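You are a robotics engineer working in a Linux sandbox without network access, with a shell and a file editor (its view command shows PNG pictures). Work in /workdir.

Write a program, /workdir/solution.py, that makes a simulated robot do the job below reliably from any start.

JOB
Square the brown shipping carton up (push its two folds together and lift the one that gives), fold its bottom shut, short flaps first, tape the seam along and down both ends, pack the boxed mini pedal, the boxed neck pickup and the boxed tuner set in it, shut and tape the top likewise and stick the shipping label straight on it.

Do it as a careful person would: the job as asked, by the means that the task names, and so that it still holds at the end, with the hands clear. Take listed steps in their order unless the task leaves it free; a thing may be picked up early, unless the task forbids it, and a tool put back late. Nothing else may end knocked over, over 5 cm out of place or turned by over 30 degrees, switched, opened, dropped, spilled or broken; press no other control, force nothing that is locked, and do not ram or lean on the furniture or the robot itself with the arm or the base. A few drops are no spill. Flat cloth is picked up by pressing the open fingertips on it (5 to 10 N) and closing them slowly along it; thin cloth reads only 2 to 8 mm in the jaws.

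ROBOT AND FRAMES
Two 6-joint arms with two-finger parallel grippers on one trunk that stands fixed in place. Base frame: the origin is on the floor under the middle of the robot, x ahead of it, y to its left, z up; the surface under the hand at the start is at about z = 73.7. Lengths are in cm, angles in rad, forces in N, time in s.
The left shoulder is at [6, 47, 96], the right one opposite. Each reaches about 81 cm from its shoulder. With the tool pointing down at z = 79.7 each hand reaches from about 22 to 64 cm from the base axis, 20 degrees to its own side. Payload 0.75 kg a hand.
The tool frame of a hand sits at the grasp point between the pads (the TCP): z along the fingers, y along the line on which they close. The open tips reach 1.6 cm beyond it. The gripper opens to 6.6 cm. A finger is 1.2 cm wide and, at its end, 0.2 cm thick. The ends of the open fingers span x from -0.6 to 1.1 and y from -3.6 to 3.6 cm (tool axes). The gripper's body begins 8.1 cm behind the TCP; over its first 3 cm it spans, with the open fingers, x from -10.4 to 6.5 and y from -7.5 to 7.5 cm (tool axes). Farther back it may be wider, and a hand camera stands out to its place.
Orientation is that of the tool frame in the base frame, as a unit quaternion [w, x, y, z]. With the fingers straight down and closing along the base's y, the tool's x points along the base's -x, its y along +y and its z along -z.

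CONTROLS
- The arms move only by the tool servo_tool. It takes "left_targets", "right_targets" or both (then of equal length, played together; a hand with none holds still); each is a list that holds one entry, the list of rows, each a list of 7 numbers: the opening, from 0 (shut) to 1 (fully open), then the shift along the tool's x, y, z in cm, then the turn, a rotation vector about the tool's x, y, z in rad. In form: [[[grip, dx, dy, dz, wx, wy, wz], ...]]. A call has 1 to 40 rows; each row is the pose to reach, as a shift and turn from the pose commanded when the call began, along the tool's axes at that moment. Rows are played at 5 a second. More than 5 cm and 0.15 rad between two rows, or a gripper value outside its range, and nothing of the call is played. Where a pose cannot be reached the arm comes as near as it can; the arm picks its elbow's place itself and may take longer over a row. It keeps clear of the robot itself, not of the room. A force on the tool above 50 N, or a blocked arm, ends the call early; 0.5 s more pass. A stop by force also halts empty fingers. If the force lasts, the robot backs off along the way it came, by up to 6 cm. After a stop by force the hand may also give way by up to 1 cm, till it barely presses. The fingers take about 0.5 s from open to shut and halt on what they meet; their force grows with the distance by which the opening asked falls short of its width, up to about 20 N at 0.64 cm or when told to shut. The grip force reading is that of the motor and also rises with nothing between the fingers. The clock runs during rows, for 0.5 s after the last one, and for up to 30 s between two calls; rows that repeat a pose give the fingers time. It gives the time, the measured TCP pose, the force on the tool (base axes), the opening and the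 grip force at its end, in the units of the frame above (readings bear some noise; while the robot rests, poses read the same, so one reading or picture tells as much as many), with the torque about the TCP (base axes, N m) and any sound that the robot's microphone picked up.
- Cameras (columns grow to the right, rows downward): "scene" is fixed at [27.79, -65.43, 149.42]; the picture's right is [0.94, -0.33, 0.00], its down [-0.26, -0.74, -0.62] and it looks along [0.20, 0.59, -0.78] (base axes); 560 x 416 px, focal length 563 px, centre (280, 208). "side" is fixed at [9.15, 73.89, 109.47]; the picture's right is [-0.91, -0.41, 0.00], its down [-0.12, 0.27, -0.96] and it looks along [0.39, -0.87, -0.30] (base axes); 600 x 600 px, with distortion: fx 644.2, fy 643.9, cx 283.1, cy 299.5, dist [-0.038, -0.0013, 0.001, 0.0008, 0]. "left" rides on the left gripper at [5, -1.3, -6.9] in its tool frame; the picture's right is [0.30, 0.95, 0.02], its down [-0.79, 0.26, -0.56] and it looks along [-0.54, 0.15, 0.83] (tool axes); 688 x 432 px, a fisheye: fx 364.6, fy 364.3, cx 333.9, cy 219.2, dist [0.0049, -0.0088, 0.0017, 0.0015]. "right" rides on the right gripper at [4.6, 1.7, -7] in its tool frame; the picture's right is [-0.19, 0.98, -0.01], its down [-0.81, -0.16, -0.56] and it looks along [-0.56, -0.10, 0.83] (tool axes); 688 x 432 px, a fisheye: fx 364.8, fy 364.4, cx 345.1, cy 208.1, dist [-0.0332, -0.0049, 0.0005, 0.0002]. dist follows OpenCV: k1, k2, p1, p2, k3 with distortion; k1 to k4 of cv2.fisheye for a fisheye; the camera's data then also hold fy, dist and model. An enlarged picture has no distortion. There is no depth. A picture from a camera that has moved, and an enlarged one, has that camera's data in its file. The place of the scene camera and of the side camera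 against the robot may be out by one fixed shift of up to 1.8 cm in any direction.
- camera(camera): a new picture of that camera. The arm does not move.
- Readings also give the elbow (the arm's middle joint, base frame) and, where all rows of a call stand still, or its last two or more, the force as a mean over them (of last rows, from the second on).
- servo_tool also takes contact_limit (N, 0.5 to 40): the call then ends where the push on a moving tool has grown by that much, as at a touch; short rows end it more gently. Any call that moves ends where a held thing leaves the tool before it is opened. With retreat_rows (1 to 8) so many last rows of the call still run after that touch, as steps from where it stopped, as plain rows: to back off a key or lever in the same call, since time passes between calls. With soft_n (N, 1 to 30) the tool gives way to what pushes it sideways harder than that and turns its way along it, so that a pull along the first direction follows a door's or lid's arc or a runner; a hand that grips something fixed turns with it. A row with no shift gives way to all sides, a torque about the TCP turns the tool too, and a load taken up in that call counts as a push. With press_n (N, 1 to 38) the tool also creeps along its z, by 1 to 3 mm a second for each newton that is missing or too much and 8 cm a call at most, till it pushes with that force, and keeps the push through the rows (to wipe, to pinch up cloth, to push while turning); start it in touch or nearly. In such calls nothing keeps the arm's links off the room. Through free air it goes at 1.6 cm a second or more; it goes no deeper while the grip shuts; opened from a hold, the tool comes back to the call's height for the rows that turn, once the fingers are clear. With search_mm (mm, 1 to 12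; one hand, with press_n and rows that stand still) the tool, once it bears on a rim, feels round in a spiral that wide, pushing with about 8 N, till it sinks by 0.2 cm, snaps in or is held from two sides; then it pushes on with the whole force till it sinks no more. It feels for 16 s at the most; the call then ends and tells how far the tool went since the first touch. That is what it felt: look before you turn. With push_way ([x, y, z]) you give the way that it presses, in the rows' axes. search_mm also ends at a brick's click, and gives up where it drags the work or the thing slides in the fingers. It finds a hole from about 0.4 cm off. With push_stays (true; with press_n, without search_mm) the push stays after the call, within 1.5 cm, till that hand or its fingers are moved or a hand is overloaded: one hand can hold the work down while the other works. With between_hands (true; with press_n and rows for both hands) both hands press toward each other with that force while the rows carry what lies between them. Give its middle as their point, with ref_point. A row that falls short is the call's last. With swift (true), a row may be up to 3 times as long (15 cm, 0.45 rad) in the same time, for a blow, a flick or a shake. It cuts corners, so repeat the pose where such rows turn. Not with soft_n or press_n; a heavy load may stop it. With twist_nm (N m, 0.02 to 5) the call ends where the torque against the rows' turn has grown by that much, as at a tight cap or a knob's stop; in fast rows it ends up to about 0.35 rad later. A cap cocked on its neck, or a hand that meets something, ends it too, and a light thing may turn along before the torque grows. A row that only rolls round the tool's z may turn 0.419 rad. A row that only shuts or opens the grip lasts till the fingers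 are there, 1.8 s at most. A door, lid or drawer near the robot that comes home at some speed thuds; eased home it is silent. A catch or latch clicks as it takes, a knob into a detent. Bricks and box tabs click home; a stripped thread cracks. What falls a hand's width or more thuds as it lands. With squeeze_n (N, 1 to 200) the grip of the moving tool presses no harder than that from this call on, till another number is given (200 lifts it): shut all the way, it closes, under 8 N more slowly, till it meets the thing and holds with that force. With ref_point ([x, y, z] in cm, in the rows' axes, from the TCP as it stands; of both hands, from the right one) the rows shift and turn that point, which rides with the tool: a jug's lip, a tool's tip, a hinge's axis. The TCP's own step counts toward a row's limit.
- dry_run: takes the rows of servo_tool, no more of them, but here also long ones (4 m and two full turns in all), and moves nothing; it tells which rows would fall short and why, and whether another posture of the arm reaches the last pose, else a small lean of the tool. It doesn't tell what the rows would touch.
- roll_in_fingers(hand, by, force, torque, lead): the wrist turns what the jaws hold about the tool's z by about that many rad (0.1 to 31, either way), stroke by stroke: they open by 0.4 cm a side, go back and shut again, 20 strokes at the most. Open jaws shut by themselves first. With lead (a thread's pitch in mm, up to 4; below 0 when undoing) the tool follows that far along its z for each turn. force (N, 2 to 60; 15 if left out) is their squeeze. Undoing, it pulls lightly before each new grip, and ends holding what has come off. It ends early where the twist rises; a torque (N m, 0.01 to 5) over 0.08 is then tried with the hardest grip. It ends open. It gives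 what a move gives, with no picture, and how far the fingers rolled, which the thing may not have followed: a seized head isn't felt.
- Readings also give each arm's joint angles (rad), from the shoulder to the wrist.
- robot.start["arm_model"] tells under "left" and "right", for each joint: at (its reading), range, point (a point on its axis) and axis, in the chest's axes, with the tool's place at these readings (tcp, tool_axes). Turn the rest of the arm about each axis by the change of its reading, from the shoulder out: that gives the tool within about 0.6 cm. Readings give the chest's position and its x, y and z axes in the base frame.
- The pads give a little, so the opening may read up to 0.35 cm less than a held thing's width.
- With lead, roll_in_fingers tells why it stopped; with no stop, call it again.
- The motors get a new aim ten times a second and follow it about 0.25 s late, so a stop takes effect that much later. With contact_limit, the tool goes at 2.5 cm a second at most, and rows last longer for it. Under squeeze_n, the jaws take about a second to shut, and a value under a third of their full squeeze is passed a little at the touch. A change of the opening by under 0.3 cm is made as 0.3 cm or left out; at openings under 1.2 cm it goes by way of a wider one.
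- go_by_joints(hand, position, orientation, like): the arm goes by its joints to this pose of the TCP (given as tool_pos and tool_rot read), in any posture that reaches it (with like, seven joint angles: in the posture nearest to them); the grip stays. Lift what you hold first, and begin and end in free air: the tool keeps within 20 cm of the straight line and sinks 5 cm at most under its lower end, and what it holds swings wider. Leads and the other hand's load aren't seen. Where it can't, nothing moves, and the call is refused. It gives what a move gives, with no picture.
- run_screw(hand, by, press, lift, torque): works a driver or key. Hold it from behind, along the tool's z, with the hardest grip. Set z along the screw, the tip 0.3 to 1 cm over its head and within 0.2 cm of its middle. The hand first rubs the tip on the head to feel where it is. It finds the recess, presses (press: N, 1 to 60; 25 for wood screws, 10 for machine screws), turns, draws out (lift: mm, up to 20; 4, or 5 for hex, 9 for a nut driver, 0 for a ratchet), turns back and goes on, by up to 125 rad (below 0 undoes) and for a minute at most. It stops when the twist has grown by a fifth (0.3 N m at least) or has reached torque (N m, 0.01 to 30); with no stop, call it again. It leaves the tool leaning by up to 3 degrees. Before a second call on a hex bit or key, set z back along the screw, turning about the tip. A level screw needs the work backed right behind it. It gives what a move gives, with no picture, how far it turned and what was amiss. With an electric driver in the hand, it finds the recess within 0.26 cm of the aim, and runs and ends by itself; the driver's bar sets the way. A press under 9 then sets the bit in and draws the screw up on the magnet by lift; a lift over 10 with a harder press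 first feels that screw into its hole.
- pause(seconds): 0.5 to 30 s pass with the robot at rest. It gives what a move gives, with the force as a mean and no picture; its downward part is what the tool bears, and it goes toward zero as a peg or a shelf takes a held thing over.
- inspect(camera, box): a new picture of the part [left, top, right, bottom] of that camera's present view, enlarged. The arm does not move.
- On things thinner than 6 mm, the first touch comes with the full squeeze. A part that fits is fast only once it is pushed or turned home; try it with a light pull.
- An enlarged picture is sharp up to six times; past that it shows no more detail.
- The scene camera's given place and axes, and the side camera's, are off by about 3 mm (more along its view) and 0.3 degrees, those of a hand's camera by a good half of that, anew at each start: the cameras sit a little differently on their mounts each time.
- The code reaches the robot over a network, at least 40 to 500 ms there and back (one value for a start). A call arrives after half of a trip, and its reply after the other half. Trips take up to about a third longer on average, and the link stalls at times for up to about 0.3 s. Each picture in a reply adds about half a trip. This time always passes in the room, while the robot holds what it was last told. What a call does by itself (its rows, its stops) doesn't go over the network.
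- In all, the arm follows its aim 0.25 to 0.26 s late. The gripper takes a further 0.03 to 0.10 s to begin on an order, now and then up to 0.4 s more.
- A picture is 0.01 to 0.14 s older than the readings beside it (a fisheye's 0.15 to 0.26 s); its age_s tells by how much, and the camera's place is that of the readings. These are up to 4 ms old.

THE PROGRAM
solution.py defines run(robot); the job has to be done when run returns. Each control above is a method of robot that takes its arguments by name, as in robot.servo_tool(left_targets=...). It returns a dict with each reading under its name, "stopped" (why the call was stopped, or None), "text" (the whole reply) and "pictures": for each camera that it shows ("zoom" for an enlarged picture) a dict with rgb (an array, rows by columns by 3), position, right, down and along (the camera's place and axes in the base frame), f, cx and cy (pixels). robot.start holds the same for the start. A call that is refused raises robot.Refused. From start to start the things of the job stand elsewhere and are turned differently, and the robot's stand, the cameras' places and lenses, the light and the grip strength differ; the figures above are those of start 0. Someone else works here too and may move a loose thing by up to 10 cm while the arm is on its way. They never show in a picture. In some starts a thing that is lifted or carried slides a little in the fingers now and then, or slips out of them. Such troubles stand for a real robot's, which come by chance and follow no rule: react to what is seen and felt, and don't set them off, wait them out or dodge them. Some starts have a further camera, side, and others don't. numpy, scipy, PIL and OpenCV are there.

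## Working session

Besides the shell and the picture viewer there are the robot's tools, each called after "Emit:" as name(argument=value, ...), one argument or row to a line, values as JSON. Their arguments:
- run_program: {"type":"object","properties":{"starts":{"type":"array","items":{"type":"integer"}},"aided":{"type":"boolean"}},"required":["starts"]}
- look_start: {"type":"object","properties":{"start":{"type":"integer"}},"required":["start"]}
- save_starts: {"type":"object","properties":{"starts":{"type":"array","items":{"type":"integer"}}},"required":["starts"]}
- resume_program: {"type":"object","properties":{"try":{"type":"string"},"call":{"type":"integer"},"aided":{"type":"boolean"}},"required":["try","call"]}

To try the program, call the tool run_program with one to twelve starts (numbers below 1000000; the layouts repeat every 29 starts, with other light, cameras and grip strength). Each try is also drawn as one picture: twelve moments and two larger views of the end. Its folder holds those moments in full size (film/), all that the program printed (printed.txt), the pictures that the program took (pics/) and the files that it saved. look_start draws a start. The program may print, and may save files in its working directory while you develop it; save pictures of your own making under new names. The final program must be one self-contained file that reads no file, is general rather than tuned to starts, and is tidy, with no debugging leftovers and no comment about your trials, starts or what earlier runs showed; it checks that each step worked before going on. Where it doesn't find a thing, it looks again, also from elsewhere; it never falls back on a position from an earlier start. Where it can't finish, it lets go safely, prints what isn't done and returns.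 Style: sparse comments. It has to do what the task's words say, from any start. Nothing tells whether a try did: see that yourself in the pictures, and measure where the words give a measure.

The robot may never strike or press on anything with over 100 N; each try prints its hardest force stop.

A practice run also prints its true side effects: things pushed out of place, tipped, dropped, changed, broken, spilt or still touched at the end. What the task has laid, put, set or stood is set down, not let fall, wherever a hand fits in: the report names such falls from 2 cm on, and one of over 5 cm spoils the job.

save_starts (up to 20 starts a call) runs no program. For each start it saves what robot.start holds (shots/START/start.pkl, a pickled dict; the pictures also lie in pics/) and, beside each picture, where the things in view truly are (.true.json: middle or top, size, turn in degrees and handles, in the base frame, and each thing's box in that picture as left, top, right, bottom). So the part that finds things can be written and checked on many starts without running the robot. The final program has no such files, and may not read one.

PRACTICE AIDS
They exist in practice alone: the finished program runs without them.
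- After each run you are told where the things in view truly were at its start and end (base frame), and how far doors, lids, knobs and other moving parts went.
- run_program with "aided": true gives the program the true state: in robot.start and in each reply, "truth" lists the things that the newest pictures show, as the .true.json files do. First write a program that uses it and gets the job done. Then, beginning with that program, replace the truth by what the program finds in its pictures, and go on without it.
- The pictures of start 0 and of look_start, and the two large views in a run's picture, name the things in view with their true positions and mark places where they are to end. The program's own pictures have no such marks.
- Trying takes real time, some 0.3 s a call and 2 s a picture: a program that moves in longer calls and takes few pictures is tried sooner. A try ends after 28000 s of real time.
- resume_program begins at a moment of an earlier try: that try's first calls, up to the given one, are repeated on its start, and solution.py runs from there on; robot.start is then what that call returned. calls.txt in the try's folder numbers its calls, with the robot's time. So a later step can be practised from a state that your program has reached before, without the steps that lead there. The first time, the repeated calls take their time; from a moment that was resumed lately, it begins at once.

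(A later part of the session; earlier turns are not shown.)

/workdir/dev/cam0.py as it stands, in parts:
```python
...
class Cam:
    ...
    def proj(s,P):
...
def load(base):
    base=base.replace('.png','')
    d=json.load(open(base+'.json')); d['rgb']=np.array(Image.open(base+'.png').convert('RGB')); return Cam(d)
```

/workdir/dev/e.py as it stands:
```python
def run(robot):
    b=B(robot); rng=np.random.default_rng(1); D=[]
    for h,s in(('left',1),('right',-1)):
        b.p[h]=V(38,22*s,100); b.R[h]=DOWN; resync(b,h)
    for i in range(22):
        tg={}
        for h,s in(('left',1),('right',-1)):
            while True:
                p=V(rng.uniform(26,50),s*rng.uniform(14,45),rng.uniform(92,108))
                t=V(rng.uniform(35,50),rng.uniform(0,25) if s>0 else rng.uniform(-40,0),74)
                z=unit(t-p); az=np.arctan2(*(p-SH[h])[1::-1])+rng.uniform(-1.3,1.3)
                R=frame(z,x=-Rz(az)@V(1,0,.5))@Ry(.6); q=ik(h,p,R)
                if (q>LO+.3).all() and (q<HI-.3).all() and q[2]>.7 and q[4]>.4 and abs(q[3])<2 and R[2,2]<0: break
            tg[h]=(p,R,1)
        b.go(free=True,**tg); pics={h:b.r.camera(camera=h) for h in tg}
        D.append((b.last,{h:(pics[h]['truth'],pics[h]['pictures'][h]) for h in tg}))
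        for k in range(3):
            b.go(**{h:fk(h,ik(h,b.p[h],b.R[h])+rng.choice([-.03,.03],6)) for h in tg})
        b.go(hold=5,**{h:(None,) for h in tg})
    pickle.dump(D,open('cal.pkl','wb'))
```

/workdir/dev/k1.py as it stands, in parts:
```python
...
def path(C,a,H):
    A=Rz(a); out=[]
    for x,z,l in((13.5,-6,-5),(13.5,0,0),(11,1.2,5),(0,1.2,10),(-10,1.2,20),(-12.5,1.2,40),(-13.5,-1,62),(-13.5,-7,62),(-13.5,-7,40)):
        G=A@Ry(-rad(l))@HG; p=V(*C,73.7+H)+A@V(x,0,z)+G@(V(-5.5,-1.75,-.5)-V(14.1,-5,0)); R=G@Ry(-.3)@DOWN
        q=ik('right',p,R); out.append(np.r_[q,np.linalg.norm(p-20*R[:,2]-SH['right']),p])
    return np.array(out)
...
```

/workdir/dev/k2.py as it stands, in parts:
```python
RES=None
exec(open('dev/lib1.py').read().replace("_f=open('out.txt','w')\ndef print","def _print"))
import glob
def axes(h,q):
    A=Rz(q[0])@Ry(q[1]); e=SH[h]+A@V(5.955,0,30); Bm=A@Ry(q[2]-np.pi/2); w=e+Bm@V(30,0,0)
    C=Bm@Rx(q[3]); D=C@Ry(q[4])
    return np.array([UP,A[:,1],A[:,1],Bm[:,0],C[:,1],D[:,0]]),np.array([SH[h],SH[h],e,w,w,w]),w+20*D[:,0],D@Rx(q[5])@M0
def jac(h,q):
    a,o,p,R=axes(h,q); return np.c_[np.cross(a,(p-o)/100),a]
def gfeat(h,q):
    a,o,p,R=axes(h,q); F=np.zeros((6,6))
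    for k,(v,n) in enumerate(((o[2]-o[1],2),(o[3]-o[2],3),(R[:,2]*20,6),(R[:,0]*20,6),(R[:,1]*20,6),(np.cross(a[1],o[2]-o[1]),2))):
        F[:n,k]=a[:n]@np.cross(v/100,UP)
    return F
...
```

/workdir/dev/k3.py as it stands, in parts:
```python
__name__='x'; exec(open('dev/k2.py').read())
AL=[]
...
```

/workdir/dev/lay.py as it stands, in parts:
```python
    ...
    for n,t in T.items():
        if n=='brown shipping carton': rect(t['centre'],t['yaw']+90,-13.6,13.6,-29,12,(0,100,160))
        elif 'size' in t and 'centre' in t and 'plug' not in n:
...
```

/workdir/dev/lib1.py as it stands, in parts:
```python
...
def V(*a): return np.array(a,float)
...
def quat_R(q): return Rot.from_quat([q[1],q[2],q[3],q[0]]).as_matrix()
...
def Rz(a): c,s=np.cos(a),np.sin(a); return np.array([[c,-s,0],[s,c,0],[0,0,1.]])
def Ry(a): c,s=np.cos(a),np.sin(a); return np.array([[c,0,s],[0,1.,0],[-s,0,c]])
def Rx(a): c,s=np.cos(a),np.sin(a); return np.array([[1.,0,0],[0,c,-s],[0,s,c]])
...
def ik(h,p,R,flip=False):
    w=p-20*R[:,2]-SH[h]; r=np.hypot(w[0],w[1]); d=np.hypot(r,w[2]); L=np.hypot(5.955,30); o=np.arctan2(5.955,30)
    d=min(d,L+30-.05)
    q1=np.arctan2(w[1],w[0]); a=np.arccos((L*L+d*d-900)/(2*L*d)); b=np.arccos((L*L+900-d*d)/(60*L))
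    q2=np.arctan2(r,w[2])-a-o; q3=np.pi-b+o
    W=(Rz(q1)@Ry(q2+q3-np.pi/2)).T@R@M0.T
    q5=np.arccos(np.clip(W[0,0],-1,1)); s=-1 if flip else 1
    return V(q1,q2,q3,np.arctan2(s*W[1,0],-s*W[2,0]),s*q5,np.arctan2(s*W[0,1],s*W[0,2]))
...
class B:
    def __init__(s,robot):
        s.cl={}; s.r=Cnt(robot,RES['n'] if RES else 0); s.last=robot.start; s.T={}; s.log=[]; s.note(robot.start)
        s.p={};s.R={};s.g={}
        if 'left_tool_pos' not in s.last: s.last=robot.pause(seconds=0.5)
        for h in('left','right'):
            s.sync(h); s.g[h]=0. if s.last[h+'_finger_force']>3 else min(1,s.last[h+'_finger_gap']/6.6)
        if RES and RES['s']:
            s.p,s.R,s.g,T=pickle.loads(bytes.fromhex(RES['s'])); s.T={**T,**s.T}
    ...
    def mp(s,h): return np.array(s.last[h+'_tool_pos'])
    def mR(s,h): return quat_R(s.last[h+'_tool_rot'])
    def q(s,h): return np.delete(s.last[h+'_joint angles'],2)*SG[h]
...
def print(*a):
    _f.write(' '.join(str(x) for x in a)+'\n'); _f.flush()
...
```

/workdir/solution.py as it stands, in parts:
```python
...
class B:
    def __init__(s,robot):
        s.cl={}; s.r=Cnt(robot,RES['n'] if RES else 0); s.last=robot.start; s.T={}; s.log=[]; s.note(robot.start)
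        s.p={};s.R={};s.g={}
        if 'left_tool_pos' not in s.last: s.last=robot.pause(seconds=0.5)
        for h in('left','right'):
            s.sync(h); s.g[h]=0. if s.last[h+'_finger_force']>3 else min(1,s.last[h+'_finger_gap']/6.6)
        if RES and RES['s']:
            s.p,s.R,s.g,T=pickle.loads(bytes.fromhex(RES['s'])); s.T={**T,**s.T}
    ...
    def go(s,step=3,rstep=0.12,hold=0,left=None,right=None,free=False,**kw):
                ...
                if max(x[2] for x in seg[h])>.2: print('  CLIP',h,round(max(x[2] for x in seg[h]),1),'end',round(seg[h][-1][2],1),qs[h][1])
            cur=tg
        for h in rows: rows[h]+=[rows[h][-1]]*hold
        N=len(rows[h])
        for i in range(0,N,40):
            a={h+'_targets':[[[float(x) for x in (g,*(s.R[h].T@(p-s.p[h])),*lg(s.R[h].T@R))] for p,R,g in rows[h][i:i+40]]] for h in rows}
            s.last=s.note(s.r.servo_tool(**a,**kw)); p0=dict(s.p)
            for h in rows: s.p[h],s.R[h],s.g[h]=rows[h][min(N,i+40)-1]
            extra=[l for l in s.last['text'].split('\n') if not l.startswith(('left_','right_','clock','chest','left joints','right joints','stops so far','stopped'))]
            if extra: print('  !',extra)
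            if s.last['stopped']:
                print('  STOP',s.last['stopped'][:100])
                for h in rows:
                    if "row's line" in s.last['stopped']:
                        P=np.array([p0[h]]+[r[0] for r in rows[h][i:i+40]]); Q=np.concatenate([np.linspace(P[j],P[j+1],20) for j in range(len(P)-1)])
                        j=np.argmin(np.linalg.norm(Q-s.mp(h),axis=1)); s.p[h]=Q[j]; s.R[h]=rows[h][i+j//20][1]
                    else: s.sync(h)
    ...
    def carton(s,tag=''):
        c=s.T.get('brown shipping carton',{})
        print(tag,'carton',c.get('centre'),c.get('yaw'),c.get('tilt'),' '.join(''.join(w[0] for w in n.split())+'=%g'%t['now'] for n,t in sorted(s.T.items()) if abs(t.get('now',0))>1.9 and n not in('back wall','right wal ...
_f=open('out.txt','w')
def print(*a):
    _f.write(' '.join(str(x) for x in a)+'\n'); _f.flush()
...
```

View /workdir/m.png

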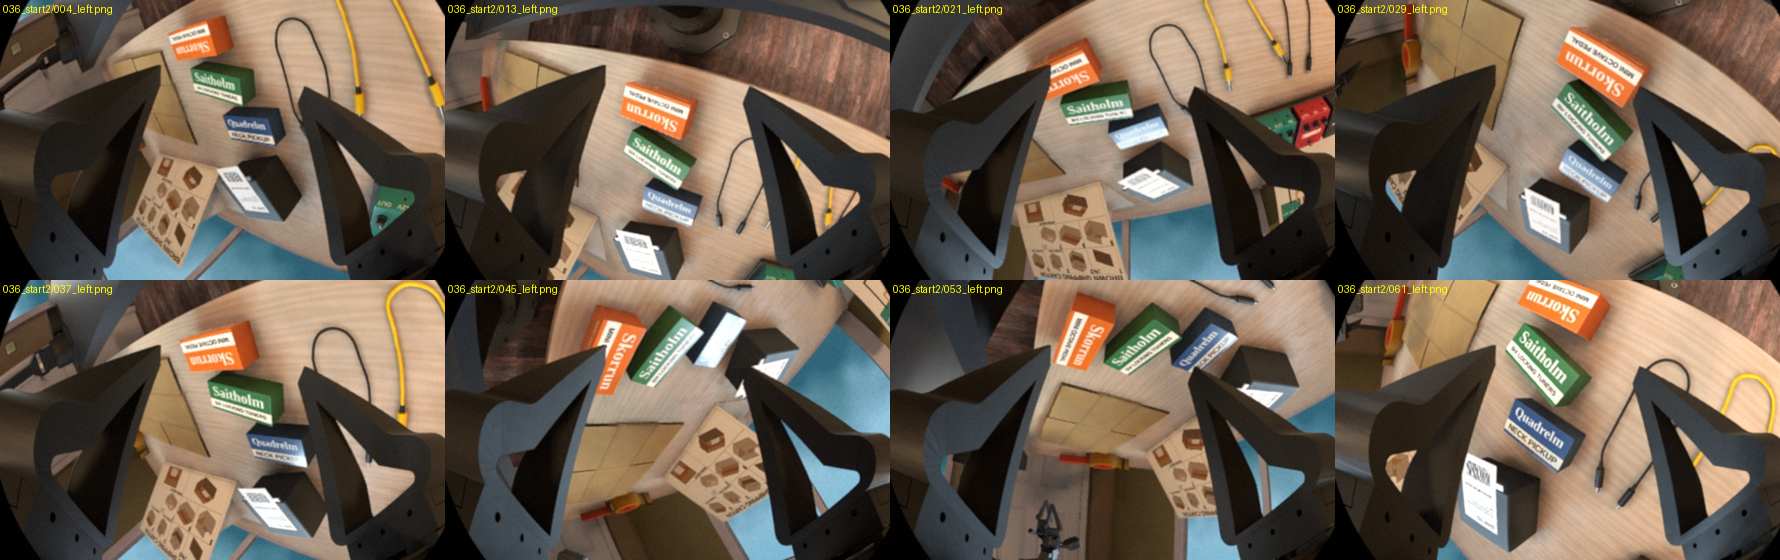

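```bash
cd /workdir && cat > dev/k4.py <<'EOF'
__name__='x'; exec(open('dev/k2.py').read())
import sys,time; sys.path.insert(0,'dev'); from cam0 import *
from scipy.optimize import least_squares
sift=cv2.SIFT_create(1500,contrastThreshold=.02)
def feats(c):
    X,Y=np.meshgrid(np.arange(18,85,.1),np.arange(-75,75,.1)); P=np.stack([X,Y,X*0+76],-1); uv=c.proj(P).astype('f4')
    g=cv2.remap(cv2.cvtColor(c.rgb,cv2.COLOR_RGB2GRAY),uv[...,0],uv[...,1],cv2.INTER_CUBIC)
    m=(uv[...,0]>20)&(uv[...,0]<668)&(uv[...,1]>3)&(uv[...,1]<429)
    k,d=sift.detectAndCompute(g,m.astype('u1')); xy=np.array([p.pt for p in k])*.1+[18,-75]; r=np.c_[xy,xy[:,0]*0+76]-c.p
    return xy,d,r/np.linalg.norm(r,axis=1)[:,None]
def match(a,b):
    m=cv2.BFMatcher().knnMatch(a[1],b[1],2); m=np.array([(x.queryIdx,x.trainIdx) for x,y in m if x.distance<.7*y.distance]).reshape(-1,2).astype(int)
    m=m[np.linalg.norm(a[0][m[:,0]]-b[0][m[:,1]],axis=1)<9]; return a[2][m[:,0]],b[2][m[:,1]]
for f in sorted(glob.glob('runs/036*/cal.pkl')):
    C=[load(f.replace('cal.pkl','pics/000_scene'))]; C[0].h=None
    for last,d in pickle.load(open(f,'rb')):
        for h in d: c=Cam(d[h][1]); c.h=h; c.tp=V(*last[h+'_tool_pos']); c.tR=quat_R(last[h+'_tool_rot']); c.q=ik(h,c.tp,c.tR); c.m=last[h+'_moment']; C.append(c)
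    t=time.time(); F=[feats(c) for c in C]; I=[];J=[];A=[];Bb=[]
    for i in range(len(C)):
        for j in range(i):
            a,b=match(F[i],F[j])
            if len(a)>5: k=np.random.permutation(len(a))[:30]; I+=[i]*len(k);J+=[j]*len(k);A+=list(a[k]);Bb+=list(b[k])
    print(f,len(I),time.time()-t)
    for c in C: c.rgb=None
    pickle.dump((C,*map(np.array,(I,J,A,Bb))),open(f.replace('cal.pkl','ba.pkl'),'wb'))
EOF
python3 dev/k4.py; cat > dev/k5.py <<'EOF'
__name__='x'; exec(open('dev/k2.py').read())
import sys,time; sys.path.insert(0,'dev'); from cam0 import *
for f in sorted(glob.glob('runs/036*/ba.pkl')):
    C,I,J,A,Bb=pickle.load(open(f,'rb')); n=len(C); P=np.array([c.p for c in C]); TP=np.array([c.tp if c.h else c.p for c in C])
    def res(xi,xj):
        Ri,Rj=Rot.from_rotvec(xi[:,3:]),Rot.from_rotvec(xj[:,3:]); a=Ri.apply(A); b=Rj.apply(Bb)
        d=TP[I]+xi[:,:3]+Ri.apply(P[I]-TP[I])-TP[J]-xj[:,:3]-Rj.apply(P[J]-TP[J])
        return (np.cross(a,b)*d).sum(1)/np.sqrt((np.cross(a,d)**2+np.cross(b,d)**2).sum(1))/.002
    x=np.zeros((n,6)); S=np.tile([.5]*3+[.07]*3,(n,1)); S[0]=[1]*3+[.005]*3
    for it in range(25):
        r=res(x[I],x[J]); Jm=np.zeros((len(r),n*6)); ar=np.arange(len(r))
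        for k in range(6):
            e=np.eye(6)[k]*1e-5; Jm[ar,I*6+k]=(res(x[I]+e,x[J])-r)/1e-5; Jm[ar,J*6+k]=(res(x[I],x[J]+e)-r)/1e-5
        s=max(1.5,20*.7**it); w=1/(1+(r/s)**2)**2
        x-=np.linalg.solve(Jm.T*w@Jm+np.diag(S.ravel()**-2.),Jm.T@(w*r)+x.ravel()/S.ravel()**2).reshape(n,6)
    print(f,np.median(abs(r)),x[0])
    pickle.dump((C,x,np.bincount(np.r_[I,J],np.r_[w,w],n)),open(f.replace('ba.pkl','bx.pkl'),'wb'))
    for h in('left','right'):
      for i in [i for i in range(n) if C[i].h==h][:7]:
        c=C[i]; print(h[0],int(w[(I==i)|(J==i)].sum()),c.q.round(1),x[i,:3].round(1),'w',np.degrees(x[i,3:]).round(1),'t',np.degrees(c.tR.T@x[i,3:]).round(1))
EOF
python3 dev/k5.py
```

```text
runs/036_start2/cal.pkl 10613 10.116999387741089
runs/036_start5/cal.pkl 13789 9.403606653213501
runs/036_start2/ba.pkl 0.31669993960925297 [ 1.06 -0.45 -0.48  0.   -0.   -0.  ]
l 427 [ 0.2  0.2  1.9 -0.6  1.5  1.1] [-0.1 -0.2  0.2] w [ 0.7  1.6 -2.2] t [0.7 2.7 0.5]
l 499 [-0.3 -0.2  2.1 -0.5  1.4 -0. ] [ 0.   0.2 -0.1] w [ 1.2  1.  -2.3] t [-1.6  2.   1.1]
l 471 [-0.5 -0.4  2.2 -0.1  1.1  0.3] [-0.1 -0.  -0.1] w [ 2.1  1.7 -0.9] t [-0.3  2.7  0.8]
l 489 [-0.3 -0.2  2.3 -0.8  1.   0.1] [-0.4 -0.2 -0.2] w [ 1.4  0.8 -2.6] t [-1.7  2.2  1.5]
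l 501 [ 0.1  0.1  2.1 -0.6  1.4  1. ] [-0.2 -0.3  0.2] w [ 0.6  1.  -1.7] t [0.4 2.  0.5]
l 445 [-0.8 -0.4  2.5  0.4  0.7  0.3] [ 0.4  0.4 -0.2] w [2.9 0.6 0.1] t [0.2 2.7 1.2]
l 516 [-0.1 -0.1  2.2 -0.5  1.   1.6] [-0.1 -0.1 -0.1] w [ 1.4  1.3 -2. ] t [1.8 1.6 1.4]
r 129 [0.2 0.  1.9 0.1 1.5 0. ] [-0.1 -0.1  0. ] w [-4.2  0.4  5.7] t [ 5.5  1.5 -4.3]
r 247 [ 0.6 -0.4  2.1 -0.3  1.4 -0.3] [ 0.4 -0.2  0.5] w [-5.6 -0.3  3.9] t [ 4.2  2.9 -4.5]
r 156 [ 1.   0.4  1.5 -0.3  1.9  0.4] [0.6 0.4 0.7] w [-4.2 -1.   4.3] t [ 5.6 -0.2 -2.5]
r 149 [ 0.4  0.2  1.6 -0.1  1.6 -1.1] [ 0.4 -0.3  0.5] w [-5.1  0.7  4.6] t [ 0.6  5.6 -3.9]
r 293 [ 0.9  0.   1.8 -0.1  1.4 -0.1] [ 0.6 -0.4  0.1] w [-4.8 -1.8  5. ] t [ 4.4  2.6 -5. ]
r 170 [ 1.3  0.4  1.8 -0.7  1.7  0. ] [0.6 0.8 1. ] w [-4.1 -2.1  3.8] t [ 5.   1.3 -3. ]
r 200 [ 0.6 -0.2  2.   0.2  1.1  0.9] [ 0.1 -0.  -0.5] w [-5.2 -1.5  6.1] t [ 4.5 -2.  -6.4]
runs/036_start5/ba.pkl 0.2950113948775539 [ 0.47 -0.4   0.15  0.   -0.   -0.  ]
l 459 [ 0.2  0.2  1.9 -0.6  1.5  1.1] [-0.1  0.1 -0.1] w [ 0.7 -1.  -0.3] t [-1.  -0.   0.7]
l 606 [-0.3 -0.2  2.1 -0.5  1.4 -0. ] [-0.2 -0.  -0.1] w [ 0.2 -0.7 -0.6] t [-0.4 -0.3  0.7]
l 570 [-0.5 -0.4  2.2 -0.1  1.1  0.3] [-0.  0. -0.] w [ 0.4 -0.4 -0.6] t [-0.4  0.   0.7]
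l 611 [-0.3 -0.2  2.3 -0.8  1.   0.1] [-0.1 -0.  -0.1] w [ 0.8 -1.  -0.6] t [-0.8 -0.4  1.1]
l 588 [ 0.1  0.1  2.1 -0.6  1.4  1. ] [-0.1  0.  -0.1] w [ 0.4 -0.9 -0.2] t [-0.8 -0.1  0.6]
l 532 [-0.8 -0.4  2.5  0.4  0.7  0.3] [ 0.2 -0.1 -0. ] w [ 0.8 -0.4 -0.4] t [-0.5  0.5  0.8]
l 544 [-0.1 -0.1  2.2 -0.5  1.   1.6] [ 0.2  0.  -0. ] w [ 0.7 -0.8 -0.5] t [-0.6  0.6  0.8]
r 370 [0.2 0.  1.9 0.1 1.5 0.1] [0.  0.4 0. ] w [ 2.7  0.3 -2.5] t [-3.3 -0.3  1.7]
r 336 [ 0.6 -0.4  2.1 -0.3  1.4 -0.3] [-0.4  0.2 -0.5] w [ 2.9  1.1 -2. ] t [-2.9 -1.   2. ]
r 140 [ 1.   0.4  1.5 -0.3  1.9  0.4] [-0.1  0.  -0.3] w [ 2.   1.9 -2.4] t [-3.4  1.1  0.5]
r 431 [ 0.4  0.2  1.6 -0.1  1.6 -1.1] [-0.2  0.1 -0.1] w [ 2.8  0.8 -2.1] t [-1.4 -2.9  1.5]
r 580 [ 0.9  0.   1.8 -0.1  1.4 -0.1] [-0.4  0.1 -0.1] w [ 2.2  1.9 -2.1] t [-2.9 -0.7  2. ]
r 145 [ 1.3  0.4  1.8 -0.7  1.7  0. ] [-0.3 -0.6 -0.6] w [ 1.7  2.  -2.5] t [-3.5 -0.2  1.1]
r 263 [ 0.6 -0.2  2.1  0.2  1.1  0.9] [-0.1  0.1  0.2] w [ 2.9  1.3 -2.2] t [-2.2  1.8  2.6]
```

```bash
cd /workdir && cat > dev/k6.py <<'EOF'
__name__='x'; exec(open('dev/k2.py').read())
import sys,time; sys.path.insert(0,'dev'); from cam0 import *
def frames(h,q):
    R=[np.eye(3),Rz(q[0])]; R.append(R[-1]@Ry(q[1])); R.append(R[-1]@Ry(q[2]-np.pi/2)); R.append(R[-1]@Rx(q[3])); R.append(R[-1]@Ry(q[4])); R.append(R[-1]@Rx(q[5])); return R
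for f in sorted(glob.glob('runs/036*/bx.pkl')):
  C,x,w=pickle.load(open(f,'rb'))
  for h in('left','right'):
    ix=[i for i in range(len(C)) if C[i].h==h and w[i]>100]; y=np.degrees(x[ix,3:]).ravel(); print(f,h,len(ix))
    def fit(name,fn,y=y):
        X=np.concatenate([fn(C[i]) for i in ix]); s=np.linalg.solve(X.T@X+1e-3*np.eye(X.shape[1]),X.T@y); print('  ',name,np.std(X@s-y).round(2),s.round(1)); return s
    s=fit('joint',lambda c:axes(h,c.q)[0].T)
    fit('joint+g',lambda c:np.c_[axes(h,c.q)[0].T,(axes(h,c.q)[0].T*(gfeat(h,c.q)[:,:3]@V(2,1.5,.5)))[:,1:5]])
    for k in(0,3): fit('frame%d'%k,lambda c:frames(h,c.q)[k])
    fit('all',lambda c:np.hstack(frames(h,c.q)))
    fit('pos joint',lambda c:jac(h,c.q)[:,:3].T*1.745,x[ix,:3].ravel())
    fit('pos joint+t',lambda c:np.c_[jac(h,c.q)[:,:3].T*1.745,np.eye(3),c.tR],x[ix,:3].ravel()); print('   pos std',x[ix,:3].std().round(2))
EOF
python3 dev/k6.py
```

```text
runs/036_start2/bx.pkl left 22
   joint 0.35 [0.4 0.1 0.1 1.6 2.2 0.8]
   joint+g 0.25 [ 0.2 -1.3 -1.3  1.5  2.3  0.6 -0.8 -5.4 -8.7 -5.9]
   frame0 0.87 [ 2.   0.9 -1.3]
   frame3 0.73 [ 1.7  1.9 -0.7]
   all 0.24 [ 1.   0.6 -0.2 -0.3 -0.4 -0.2  0.6 -0.4  0.3  0.4 -0.4  0.   0.4  1.4  0.4  0.5  1.4 -0.4  0.5 -0.2  0.2]
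   pos joint 0.18 [-0.3  1.2 -1.4  1.1  2.3  0. ]
   pos joint+t 0.09 [-0.3  0.4  0.1  1.   1.9  0.   0.6 -0.4  0.1  0.   0.1 -0.1]
   pos std 0.24
runs/036_start2/bx.pkl right 19
   joint 0.2 [ 0.8  0.1  0.1 -5.1  1.8 -3.1]
   joint+g 0.17 [ 0.9 -0.5 -0.5 -5.   1.9 -3.1 -0.9 -1.8 -3.9 -3. ]
   frame0 1.0 [-4.4 -0.9  5.3]
   frame3 1.11 [-5.7  1.4  3.6]
   all 0.11 [-1.   0.1  0.8 -0.2 -0.2  0.8 -0.  -0.2 -0.4 -2.2 -0.2  0.4 -2.2  1.  -0.5 -1.5  1.   0.3 -1.5 -0.   0.1]
   pos joint 0.2 [ 1.6  1.2 -1.3 -3.9  2.2  0. ]
   pos joint+t 0.08 [ 1.4  0.5 -0.2 -4.3  2.1 -0.   0.7  0.6 -0.2  0.4  0.2 -0.4]
   pos std 0.49
runs/036_start5/bx.pkl left 22
   joint 0.18 [ 0.7  0.1  0.1  0.6 -0.2  1.3]
   joint+g 0.15 [ 0.6 -0.7 -0.7  0.6 -0.2  1.2 -0.7 -3.  -2.4 -2.8]
   frame0 0.29 [ 0.5 -0.5 -0.5]
   frame3 0.42 [ 0.6 -0.2 -0.3]
   all 0.12 [ 0.5  0.   0.2  0.1 -0.   0.2  0.1 -0.   0.1 -0.  -0.  -0.1 -0.  -0.1  0.2  0.7 -0.1  0.   0.7  0.1  0.2]
   pos joint 0.09 [-0.2  0.4 -0.3  0.5  0.5  0. ]
   pos joint+t 0.05 [ 0.1  0.4  0.1 -0.1 -0.3  0.  -0.1 -0.1  0.4  0.2  0.2  0.1]
   pos std 0.11
runs/036_start5/bx.pkl right 20
   joint 0.12 [-0.6 -0.2 -0.2  3.1  0.   0.9]
   joint+g 0.11 [-0.6  0.1  0.1  3.1  0.   0.8  0.2  1.5  1.3  0.8]
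   frame0 0.54 [ 2.5  0.9 -2.4]
   frame3 0.31 [ 3.4 -0.3 -1.3]
   all 0.06 [ 0.5  0.1 -0.6  0.  -0.1 -0.6 -0.1 -0.1  0.1  1.3 -0.1  0.1  1.3 -0.  -0.   0.3 -0.   0.1  0.3  0.   0. ]
   pos joint 0.08 [-1.2 -0.2  0.2  2.7 -0.3 -0. ]
   pos joint+t 0.06 [-1.  -0.4 -0.1  2.5 -0.1 -0.  -0.  -0.1 -0.3 -0.   0.1 -0.1]
   pos std 0.32
```

```bash
mkdir -p /workdir/src && cd /workdir && cat > src/a_math.py <<'EOF'
"""Erects, tapes, packs, seals and labels a shipping carton. Lengths in cm, angles in rad, forces in N."""
from collections import namedtuple

import cv2
import numpy as np
from scipy.spatial.transform import Rotation

PI = np.pi
rad = np.radians


def vec(*values):
    return np.array(values, float)


def norm(v):
    return np.linalg.norm(v, axis=-1)


def unit(v):
    return v / (norm(v)[..., None] + 1e-12)


def wrap(angle, period=2 * PI):
    return (angle + period / 2) % period - period / 2


def rot(w):
    return Rotation.from_rotvec(w).as_matrix()


def rotvec(R):
    return Rotation.from_matrix(R).as_rotvec()


def Rx(a):
    c, s = np.cos(a), np.sin(a)
    return np.array([[1, 0, 0], [0, c, -s], [0, s, c]])


def Ry(a):
    c, s = np.cos(a), np.sin(a)
    return np.array([[c, 0, s], [0, 1, 0], [-s, 0, c]])


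def Rz(a):
    c, s = np.cos(a), np.sin(a)
    return np.array([[c, -s, 0], [s, c, 0], [0, 0, 1]])


X, Y, UP = np.eye(3)
DOWN = np.diag([-1.0, 1.0, -1.0])
TIP = vec(0.25, 0, 1.6)


class Failed(Exception):
    """A step could not be done."""


EOF
cat > src/b_robot.py <<'EOF'
# ---------------------------------------------------------------- arms

Goal = namedtuple("Goal", "p R grip push", defaults=(None,) * 4)


class Arm:
    """Kinematics of one arm, with its calibration and a model of its soft joints."""

    LOW = vec(-3.054, -1.815, 0.035, -3.054, -1.832, -3.054) + 0.02
    HIGH = vec(3.054, 1.221, 3.106, 3.054, 2.199, 3.054) - 0.02
    UPPER, FORE, HAND = vec(5.955, 0, 30), 30.0, 20.0
    FLANGE = Ry(PI / 2)
    FRICTION = vec(1.7, 11.0, 7.5, 4.0, 4.0, 3.0) * 1e-3
    COMPLIANCE = vec(16.0, 4.2, 3.8, 8.5, 6.0, 0.0) * 1e-5
    SAG = np.array([[0, 0, 0], [49.7, 33.2, -2.5], [0, 29.6, 14.7], [0, 0, 33], [0, 0, 16], [0, 0, 0]]) * 1e-5

    def __init__(self, name):
        self.name = name
        self.side = 1 if name == "left" else -1
        self.shoulder = vec(6, 47 * self.side, 96)
        self.offset, self.shift, self.mount = np.zeros(6), np.zeros(3), np.zeros(6)
        self.way, self.bias = np.zeros(6), np.zeros(6)
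        self.grip, self.push, self.weight = 1.0, np.zeros(3), 0.0

    def links(self, q):
        """Joint axes, a point on each axis, and the tool pose of the uncalibrated arm."""
        upper = Rz(q[0]) @ Ry(q[1])
        fore = upper @ Ry(q[2] - PI / 2)
        rolled = fore @ Rx(q[3])
        hand = rolled @ Ry(q[4])
        elbow = self.shoulder + upper @ self.UPPER
        wrist = elbow + self.FORE * fore[:, 0]
        axes = np.array([UP, upper[:, 1], upper[:, 1], fore[:, 0], rolled[:, 1], hand[:, 0]])
        points = np.array([self.shoulder, self.shoulder, elbow, wrist, wrist, wrist])
        return axes, points, wrist + self.HAND * hand[:, 0], hand @ Rx(q[5]) @ self.FLANGE

    def pose(self, q):
        p, R = self.links(q)[2:]
        return p + self.shift, R

    def solve(self, p, R, bend=1):
        """Joint angles for a true tool pose; bend is the sign of the wrist's pitch joint."""
        w = p - self.shift - self.HAND * R[:, 2] - self.shoulder
        upper, crank = norm(self.UPPER), np.arctan2(self.UPPER[0], self.UPPER[2])
        d = min(norm(w), upper + self.FORE - 0.1)
        q1 = np.arctan2(w[1], w[0])
        q2 = np.arctan2(norm(w[:2]), w[2]) - crank - np.arccos((upper**2 + d**2 - self.FORE**2) / (2 * upper * d))
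        q3 = PI + crank - np.arccos((upper**2 + self.FORE**2 - d**2) / (2 * upper * self.FORE))
        W = (Rz(q1) @ Ry(q2 + q3 - PI / 2)).T @ R @ self.FLANGE.T
        return vec(q1, q2, q3, np.arctan2(bend * W[1, 0], -bend * W[2, 0]),
                   bend * np.arccos(np.clip(W[0, 0], -1, 1)), np.arctan2(bend * W[0, 1], bend * W[0, 2]))

    def limited(self, q):
        return np.clip(q, self.LOW + self.offset, self.HIGH + self.offset)

    def shortfall(self, p, R, bend=1):
        got_p, got_R = self.pose(self.limited(self.solve(p, R, bend)))
        return norm(got_p - p) + self.HAND * norm(rotvec(got_R.T @ R))

    def read(self, reply):
        mirror = vec(-self.side, 1, 1, -self.side, 1, -self.side)
        self.reading = np.delete(reply[self.name + "_joint angles"], 2) * mirror
        self.force = vec(*reply[self.name + "_contact_force"])
        self.gap = reply[self.name + "_finger_gap"]

    def adopt(self):
        """Takes the place where the arm stands as its aim, as the controller does after a stop."""
        self.sent = self.links(self.reading)[2:]
        self.q = self.reading + self.offset
        self.way, self.push = np.zeros(6), np.zeros(3)

    def command(self, q, push):
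        """The pose to send so that the joints, despite sag and friction, come to q and push as asked."""
        self.way = np.clip(self.way + (q - self.q) / 0.002, -1, 1)
        self.q, self.push = q, push
        axes, points, p, _ = self.links(q)
        levers = np.diff([points[1], points[2], points[3], p], axis=0)
        sag = (self.SAG * (axes @ np.cross(levers, UP).T)).sum(1)
        torque = np.cross(axes, p - points) @ (push + self.weight * UP)
        aim = q - self.offset + self.bias + sag + self.FRICTION * self.way + self.COMPLIANCE * torque
        return self.links(np.clip(aim, self.LOW, self.HIGH))[2:]

    @property
    def bend(self):
        return 1 if self.q[4] >= 0 else -1

    @property
    def aim(self):
        return Goal(*self.pose(self.q), self.grip, self.push)

    @property
    def now(self):
        return Goal(*self.pose(self.reading + self.offset))

    @property
    def lag(self):
        return self.aim.p - self.now.p

    def between(self, a, b, u, swing):
        """Joint angles a fraction u of the way from goal a to goal b."""
        if swing:
            qa, qb = self.solve(a.p, a.R, self.bend), self.solve(b.p, b.R, self.bend)
            R = self.pose(qa + u * (qb - qa))[1]
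        else:
            R = a.R @ rot(u * rotvec(a.R.T @ b.R))
        return self.limited(self.solve(a.p + u * (b.p - a.p), R, self.bend))

    def stride(self, qs):
        """The largest step of a joint path, as a share of what one row may do."""
        poses = [self.pose(q) for q in qs]
        turns = [norm(rotvec(a[1].T @ b[1])) for a, b in zip(poses, poses[1:])]
        return max(max(turns) / 0.125, np.abs(np.diff(qs, axis=0)).max() / 0.2)


class Body:
    """Moves both arms in the calibrated frame and takes pictures."""

    def __init__(self, robot):
        self.robot = robot
        self.left, self.right = self.arms = Arm("left"), Arm("right")
        self.scene_error = np.zeros(6)
        self.heard = ""
        self.note(robot.start)
        for arm in self.arms:
            arm.adopt()

    def note(self, reply):
        for arm in self.arms:
            arm.read(reply)
        self.heard += " ".join(line for line in reply.get("text", "").split("\n") if line.startswith("heard"))
        return not reply.get("stopped")

    def jump(self, arm, q):
        """Goes by the joints, through free air; this also puts the record of the arm's aim right."""
        before = arm.q
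        p, R = arm.command(q, np.zeros(3))
        x, y, z, w = Rotation.from_matrix(R).as_quat()
        like = np.insert((q - arm.offset) * vec(-arm.side, 1, 1, -arm.side, 1, -arm.side), 2, 0)
        try:
            done = self.note(self.robot.go_by_joints(hand=arm.name, position=p.tolist(),
                                                     orientation=vec(w, x, y, z).tolist(), like=like.tolist()))
        except self.robot.Refused:
            arm.q = before
            return False
        arm.sent = p, R
        if not done:
            arm.adopt()
        return done

    def play(self, paths, hold=0, **options):
        """Plays equally long lists of (joint angles, grip, push), one for each moving arm."""
        rows = {arm: [(*arm.sent, arm.grip)] for arm in paths}
        for steps in zip(*paths.values()):
            ends = {arm: (rows[arm][-1], arm.command(q, push), grip) for arm, (q, grip, push) in zip(paths, steps)}
            parts = 1 + int(max(max(norm(b[0] - a[0]) / 4.9, norm(rotvec(a[1].T @ b[1])) / 0.148)
                                for a, b, _ in ends.values()))
            for arm, (a, b, grip) in ends.items():
                rows[arm] += [(a[0] + u * (b[0] - a[0]), a[1] @ rot(u * rotvec(a[1].T @ b[1])), grip)
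                              for u in np.arange(1, parts + 1) / parts]
        rows = {arm: r[1:] + r[-1:] * hold for arm, r in rows.items()}
        for first in range(0, max(map(len, rows.values())), 40):
            targets = {}
            for arm, r in rows.items():
                p0, R0 = arm.sent
                chunk = r[first:first + 40]
                targets[arm.name + "_targets"] = [[np.r_[grip, (p - p0) @ R0, rotvec(R0.T @ R)].tolist()
                                                   for p, R, grip in chunk]]
                arm.sent, arm.grip = chunk[-1][:2], chunk[-1][2]
            if not self.note(self.robot.servo_tool(**targets, **options)):
                for arm in rows:
                    arm.adopt()
                return False
        return True

    def move(self, routes, speed=15.0, swing=False, hold=0, **options):
        """Leads each arm through its goals in straight lines. With swing, the wrist turns by its joints."""
        routes = {arm: [r] if isinstance(r, Goal) else r for arm, r in routes.items()}
        here = {arm: arm.aim for arm in routes}
        paths = {arm: [] for arm in routes}
        for k in range(max(map(len, routes.values()))):
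            there = {arm: Goal(*(old if new is None else new for old, new in zip(here[arm], r[min(k, len(r) - 1)])))
                     for arm, r in routes.items()}
            n = 1 + int(max(max(norm(there[a].p - here[a].p) * 5 / speed, norm(there[a].push - here[a].push) / 3)
                            for a in routes) - 1e-6)
            for _ in range(3):
                us = np.linspace(0, 1, n + 1)
                qs = {a: [a.between(here[a], there[a], u, swing) for u in us] for a in routes}
                excess = max(a.stride(qs[a]) for a in routes)
                if excess <= 1:
                    break
                n = min(int(n * excess) + 1, 80)
            for a in routes:
                paths[a] += [(q, there[a].grip, here[a].push + u * (there[a].push - here[a].push))
                             for q, u in zip(qs[a][1:], us[1:])]
            here = there
        return self.play(paths, hold, **options)

    def look(self, camera, box=None):
        """A calibrated picture from the scene camera or from an arm's camera."""
        name = getattr(camera, "name", camera)
        reply = self.robot.camera(camera=name) if box is None else self.robot.inspect(camera=name, box=box)
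        view = View(reply["pictures"][name if box is None else "zoom"], None if camera == "scene" else camera)
        view.place(self.scene_error)
        return view


EOF
cat > src/c_view.py <<'EOF'
# ---------------------------------------------------------------- pictures and calibration

class View:
    """One picture with the place and the lens of its camera."""

    def __init__(self, picture, arm):
        self.rgb, self.arm = picture["rgb"], arm
        u, _, vt = np.linalg.svd(np.array([picture["right"], picture["down"], picture["along"]], float).T)
        self.told = np.array(picture["position"], float), u @ vt
        self.focal = vec(picture["f"], picture.get("fy", picture["f"]))
        self.centre = vec(picture["cx"], picture["cy"]) - 0.5
        self.fisheye = np.array(picture["dist"], float) if picture.get("model") == "fisheye" else None
        if arm:
            self.reading = arm.reading.copy()

    def place(self, scene_error):
        p, R = self.told
        error = scene_error
        if self.arm:
            told_p, told_R = self.arm.links(self.reading)[2:]
            true_p, true_R = self.arm.pose(self.reading + self.arm.offset)
            p, R, error = true_p + true_R @ told_R.T @ (p - told_p), true_R @ told_R.T @ R, self.arm.mount
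        self.p, self.R = p + R @ error[:3], R @ rot(error[3:])

    def stretch(self, angle):
        k, a2 = self.fisheye, angle * angle
        return 1 + a2 * (k[0] + a2 * (k[1] + a2 * (k[2] + a2 * k[3])))

    def project(self, points):
        d = (points - self.p) @ self.R
        if self.fisheye is None:
            scale = 1 / np.maximum(d[..., 2], 1e-3)
        else:
            r = np.hypot(d[..., 0], d[..., 1]) + 1e-9
            angle = np.minimum(np.arctan2(r, d[..., 2]), 1.5)
            scale = angle * self.stretch(angle) / r
        return d[..., :2] * scale[..., None] * self.focal + self.centre

    def rays(self, pixels):
        xy = (pixels - self.centre) / self.focal
        r = norm(xy) + 1e-9
        angle = np.arctan(r)
        if self.fisheye is not None:
            for _ in range(10):
                angle = r / self.stretch(angle)
        return np.concatenate([xy * (np.sin(angle) / r)[..., None], np.cos(angle)[..., None]], -1) @ self.R.T

    def shows(self, pixels):
        height, width = self.rgb.shape[:2]
        inside = (pixels > 3).all(-1) & (pixels < [width - 4, height - 4]).all(-1)
        return inside if self.fisheye is None else inside & (norm(pixels - self.centre) < 340)

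    def sample(self, points, image=None):
        """The picture's values at a grid of points in the room, and which of them it shows."""
        pixels = self.project(points).astype(np.float32)
        return cv2.remap(self.rgb if image is None else image, pixels, None, cv2.INTER_LINEAR), self.shows(pixels)


def level_grid(xs, ys, z):
    x, y = np.meshgrid(xs, ys, indexing="ij")
    return np.stack([x, y, np.full_like(x, z)], -1)


def matched_rays(views, z):
    """Pairs of rays from different pictures to the same feature of the bench."""
    grid = level_grid(np.arange(18, 85, 0.1), np.arange(-70, 70, 0.1), z)
    sift, found = cv2.SIFT_create(1800, contrastThreshold=0.015), []
    for view in views:
        grey, shown = view.sample(grid, cv2.cvtColor(view.rgb, cv2.COLOR_RGB2GRAY))
        keys, codes = sift.detectAndCompute(grey, shown.astype(np.uint8))
        places = grid[0, 0] + 0.1 * np.array([(k.pt[1], k.pt[0], 0) for k in keys]).reshape(-1, 3)
        found.append((places, codes, unit(places - view.p) @ view.R))
    pairs = []
    for i, (places_i, codes_i, rays_i) in enumerate(found):
        for j, (places_j, codes_j, rays_j) in enumerate(found[:i]):
            if min(len(places_i), len(places_j)) < 10 or norm(views[i].p - views[j].p) < 4:
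                continue
            good = [a for a, b in cv2.BFMatcher().knnMatch(codes_i, codes_j, 2)
                    if a.distance < 0.72 * b.distance and norm(places_i[a.queryIdx] - places_j[a.trainIdx]) < 12]
            if len(good) > 5:
                pairs += [(i, j, rays_i[m.queryIdx], rays_j[m.trainIdx]) for m in good[::1 + len(good) // 80]]
    if len(pairs) < 200:
        raise Failed("the cameras could not be calibrated")
    return [np.array(column) for column in zip(*pairs)]


def calibrate(body, views, z):
    """Bundle adjustment: finds the arms' joint offsets and the cameras' true places."""
    first, second, rays_a, rays_b = matched_rays(views, z)
    arm_spread = [0.012, 0.008, 0.008, 0.05, 0.04, 0.04] + [0.8] * 3 + [0.12] * 3 + [0.002] * 3
    spread = np.r_[arm_spread * 2, [1.0] * 3, [0.004] * 3, ([0.04] * 3 + [0.002] * 3) * len(views)]

    def cameras(x):
        for arm, e in zip(body.arms, x[:30].reshape(2, 15)):
            arm.q = arm.q + e[:6] - arm.offset
            arm.offset, arm.shift, arm.mount = e[:6], e[6:9], e[9:]
        body.scene_error = x[30:36]
        for view, e in zip(views, x[36:].reshape(-1, 6)):
            view.place(body.scene_error)
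            if view.arm:
                view.p, view.R = view.p + e[:3], rot(e[3:]) @ view.R
        return np.array([v.p for v in views]), np.array([v.R for v in views])

    def misses(a, b, base):
        return (np.cross(a, b) * base).sum(1) / np.hypot(norm(np.cross(a, base)), norm(np.cross(b, base))) / 0.002

    def tool_errors():
        usual = [arm.solve(vec(40, 12 * arm.side, 85), DOWN) for arm in body.arms]
        return sum(arm.pose(q)[0] - arm.links(q - arm.offset)[2] for arm, q in zip(body.arms, usual)) / 0.2

    x, index = np.zeros(len(spread)), np.arange(len(first))[:, None]
    for turn in range(18):
        ps, Rs = cameras(x)
        anchor = tool_errors()
        chain, anchor_slope = np.eye(6 * len(views), len(x), 36), np.zeros((3, len(x)))
        chain[np.repeat([v.arm is None for v in views], 6)] = 0
        for k in range(36):
            moved_p, moved_R = cameras(x + 1e-5 * np.eye(len(x))[k])
            chain[:, k] = np.c_[moved_p - ps, rotvec(moved_R @ Rs.transpose(0, 2, 1))].ravel() / 1e-5
            anchor_slope[:, k] = (tool_errors() - anchor) / 1e-5
        a, b = np.einsum("nij,nj->ni", Rs[first], rays_a), np.einsum("nij,nj->ni", Rs[second], rays_b)
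        base = ps[first] - ps[second]
        miss, slope = misses(a, b, base), np.zeros((len(a), len(views), 6))
        for k, e in enumerate(1e-5 * np.eye(3)):
            shifted = misses(a, b, base + e) - miss
            slope[index, np.c_[first, second], k] = np.c_[shifted, -shifted]
            slope[index, np.c_[first, second], k + 3] = np.c_[misses(a + np.cross(e, a), b, base) - miss,
                                                              misses(a, b + np.cross(e, b), base) - miss]
        slope = slope.reshape(len(a), -1) @ chain / 1e-5
        weight = (1 + (miss / max(1.5, 30 * 0.7**turn))**2)**-2
        x = x - np.linalg.solve((slope.T * weight) @ slope + anchor_slope.T @ anchor_slope + np.diag(spread**-2.0),
                                slope.T @ (weight * miss) + anchor_slope.T @ anchor + x / spread**2)
    cameras(x)
    return np.mean(np.abs(miss) < 1.5)


EOF
cat > dev/hook.py <<'EOF'
import pickle, zlib, time, builtins, traceback
np.set_printoptions(precision=2,suppress=True,linewidth=200)
_f=open('out.txt','w')
def print(*a):
    _f.write(' '.join(str(x) for x in a)+'\n'); _f.flush()
T={}; MARKS={}
class Cnt:
    def __init__(s,r,n): s._r=r; s.n=n; s.Refused=r.Refused; s.start=r.start; s.last=r.start; s.see(r.start)
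    def see(s,r):
        for t in r.get('truth',[]): T[t['name'].replace('brown shipping carton ','')]=t
    def __getattr__(s,k):
        f=getattr(s._r,k)
        def g(**kw):
            s.n+=1
            try: r=f(**kw)
            except s.Refused as e: print('  REFUSED',k,str(e)[:200]); raise
            s.see(r)
            if 'clock' in r and 'left_tool_pos' in r:
                s.last=r
                extra=[l[:170] for l in r['text'].split('\n') if not l.startswith(('left_','right_','clock','chest','left joints','right joints','stops so far','stopped','heard: rip'))]
                if extra: print('  !',s.n,extra)
                if r['stopped']: print('  STOP',s.n,r['stopped'][:110])
            return r
        return g
_between=Arm.between; _clip=[0]
def between(s,a,b,u,swing):
    if u==1:
        d=s.shortfall(b.p,b.R,s.bend)
        if d>.3 and _clip[0]!=ROB.n: _clip[0]=ROB.n; print('  CLIP',ROB.n,s.name,round(d,1),s.solve(b.p,b.R,s.bend))
    return _between(s,a,b,u,swing)
Arm.between=between
class _P(pickle.Pickler):
    def persistent_id(s,o):
        if o is ROB: return 'ROB'
        if isinstance(o,type) and globals().get(o.__name__) is o and o.__module__==Arm.__module__: return o.__name__
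class _U(pickle.Unpickler):
    def persistent_load(s,k): return globals().get(k)
def dumps(o):
    import io; f=io.BytesIO(); _P(f).dump(o); return zlib.compress(f.getvalue(),1)
def loads(b):
    import io; return _U(io.BytesIO(zlib.decompress(b))).load()
def mark(job,tag=''):
    MARKS[ROB.n]=dumps((job,T)); pickle.dump(MARKS,open('cl.pkl','wb')); print('== mark',tag,ROB.n,'t',ROB.last.get('clock'))
def begin(robot):
    global ROB
    ROB=Cnt(robot,RES['n'] if RES else 0)
    if RES:
        job,t=loads(bytes.fromhex(RES['s'])); T.update({**t,**T}); return job
def ctruth(tag=''):
    c=T.get('brown shipping carton',{})
    print(tag,'carton',c.get('centre'),c.get('yaw'),c.get('tilt'),' '.join(''.join(w[0] for w in n.split())+'=%g'%round(t['now']) for n,t in sorted(T.items()) if abs(t.get('now',0))>1.9 and n not in('back wall','right wall')))
def ef(b): return ' '.join(f"{a.name[0]} lag={a.lag.round(1)} F={a.force.round()}" for a in b.arms)
EOF
cat > mk.py <<'EOF'
import sys,pickle,glob,os
res=None
src=''.join(open(f).read() for f in sorted(glob.glob('src/*.py')))
if sys.argv[1:]==['final']: open('solution.py','w').write(src.rstrip()+'\n'); sys.exit()
if len(sys.argv)>2:
    a=sys.argv[1]; d=glob.glob('runs/%03d_*'%int(a) if a.isdigit() else 'runs/'+a)[0]; n=int(sys.argv[2])
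    cl=pickle.load(open(d+'/cl.pkl','rb')); res={'n':n,'s':cl[n].hex()}
open('solution.py','w').write('RES=%r\n'%res+src+open('dev/hook.py').read()+open('dev/e.py').read())
EOF
cat > dev/env.py <<'EOF'
import glob,sys,os,json
RES=None; ROB=object()
for _n in sorted(glob.glob('src/*.py')): exec(compile(open(_n).read(),_n,'exec'))
exec(open('dev/hook.py').read().replace("_f=open('out.txt','w')\ndef print","def _print").replace('Arm.between=between',''))
EOF
cat > dev/k7.py <<'EOF'
exec(open('dev/env.py').read())
def facing(arm,p,target,spin):
    z=unit(target-p); az=np.arctan2(*(p-arm.shoulder)[1::-1])+spin
    y=unit(np.cross(z,Rz(az)@vec(-1,0,-.5))); return np.c_[np.cross(y,z),y,z]@Ry(.75)
a=Arm('left')
for p,t,s in(((42,42,100),(44,36),0),((32,34,104),(45,8),.5),((48,30,102),(44,2),-.5),((44,14,104),(42,0),1.0),((30,16,98),(50,0),0.2),((40,22,94),(46,16),1.4),((46,36,94),(48,20),-1.0)):
    p=vec(*p); R=facing(a,p,vec(*t,74),s); print(a.solve(p,R),R[:,2],a.shortfall(p,R).round(1))
EOF
python3 dev/k7.py; python3 dev/lay.py >/dev/null 2>&1; ls -t *.png | head -2
```

```text
[-0.1   0.46  1.26 -0.09  2.07  0.19] [-0.61 -0.02 -0.8 ] 0.0
[-0.12 -0.04  1.82 -0.52  1.74  0.28] [-0.4  -0.45 -0.8 ] 0.0
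[-0.29  0.7   0.72 -0.27  2.15  0.8 ] [-0.47 -0.1  -0.88] 0.0
[-0.47  0.99  0.31 -0.93  2.27 -0.8 ] [-0.72 -0.32 -0.61] 3.2
[-0.93  0.1   1.72  0.04  1.27 -0.24] [ 0.07 -0.02 -1.  ] 0.0
[-0.31  0.37  1.66 -0.74  1.4  -0.49] [-0.36 -0.58 -0.73] 0.0
[-0.28  0.33  1.54  0.02  1.41  1.04] [-0.12  0.05 -0.99] 0.0
m.png
m1.png
```

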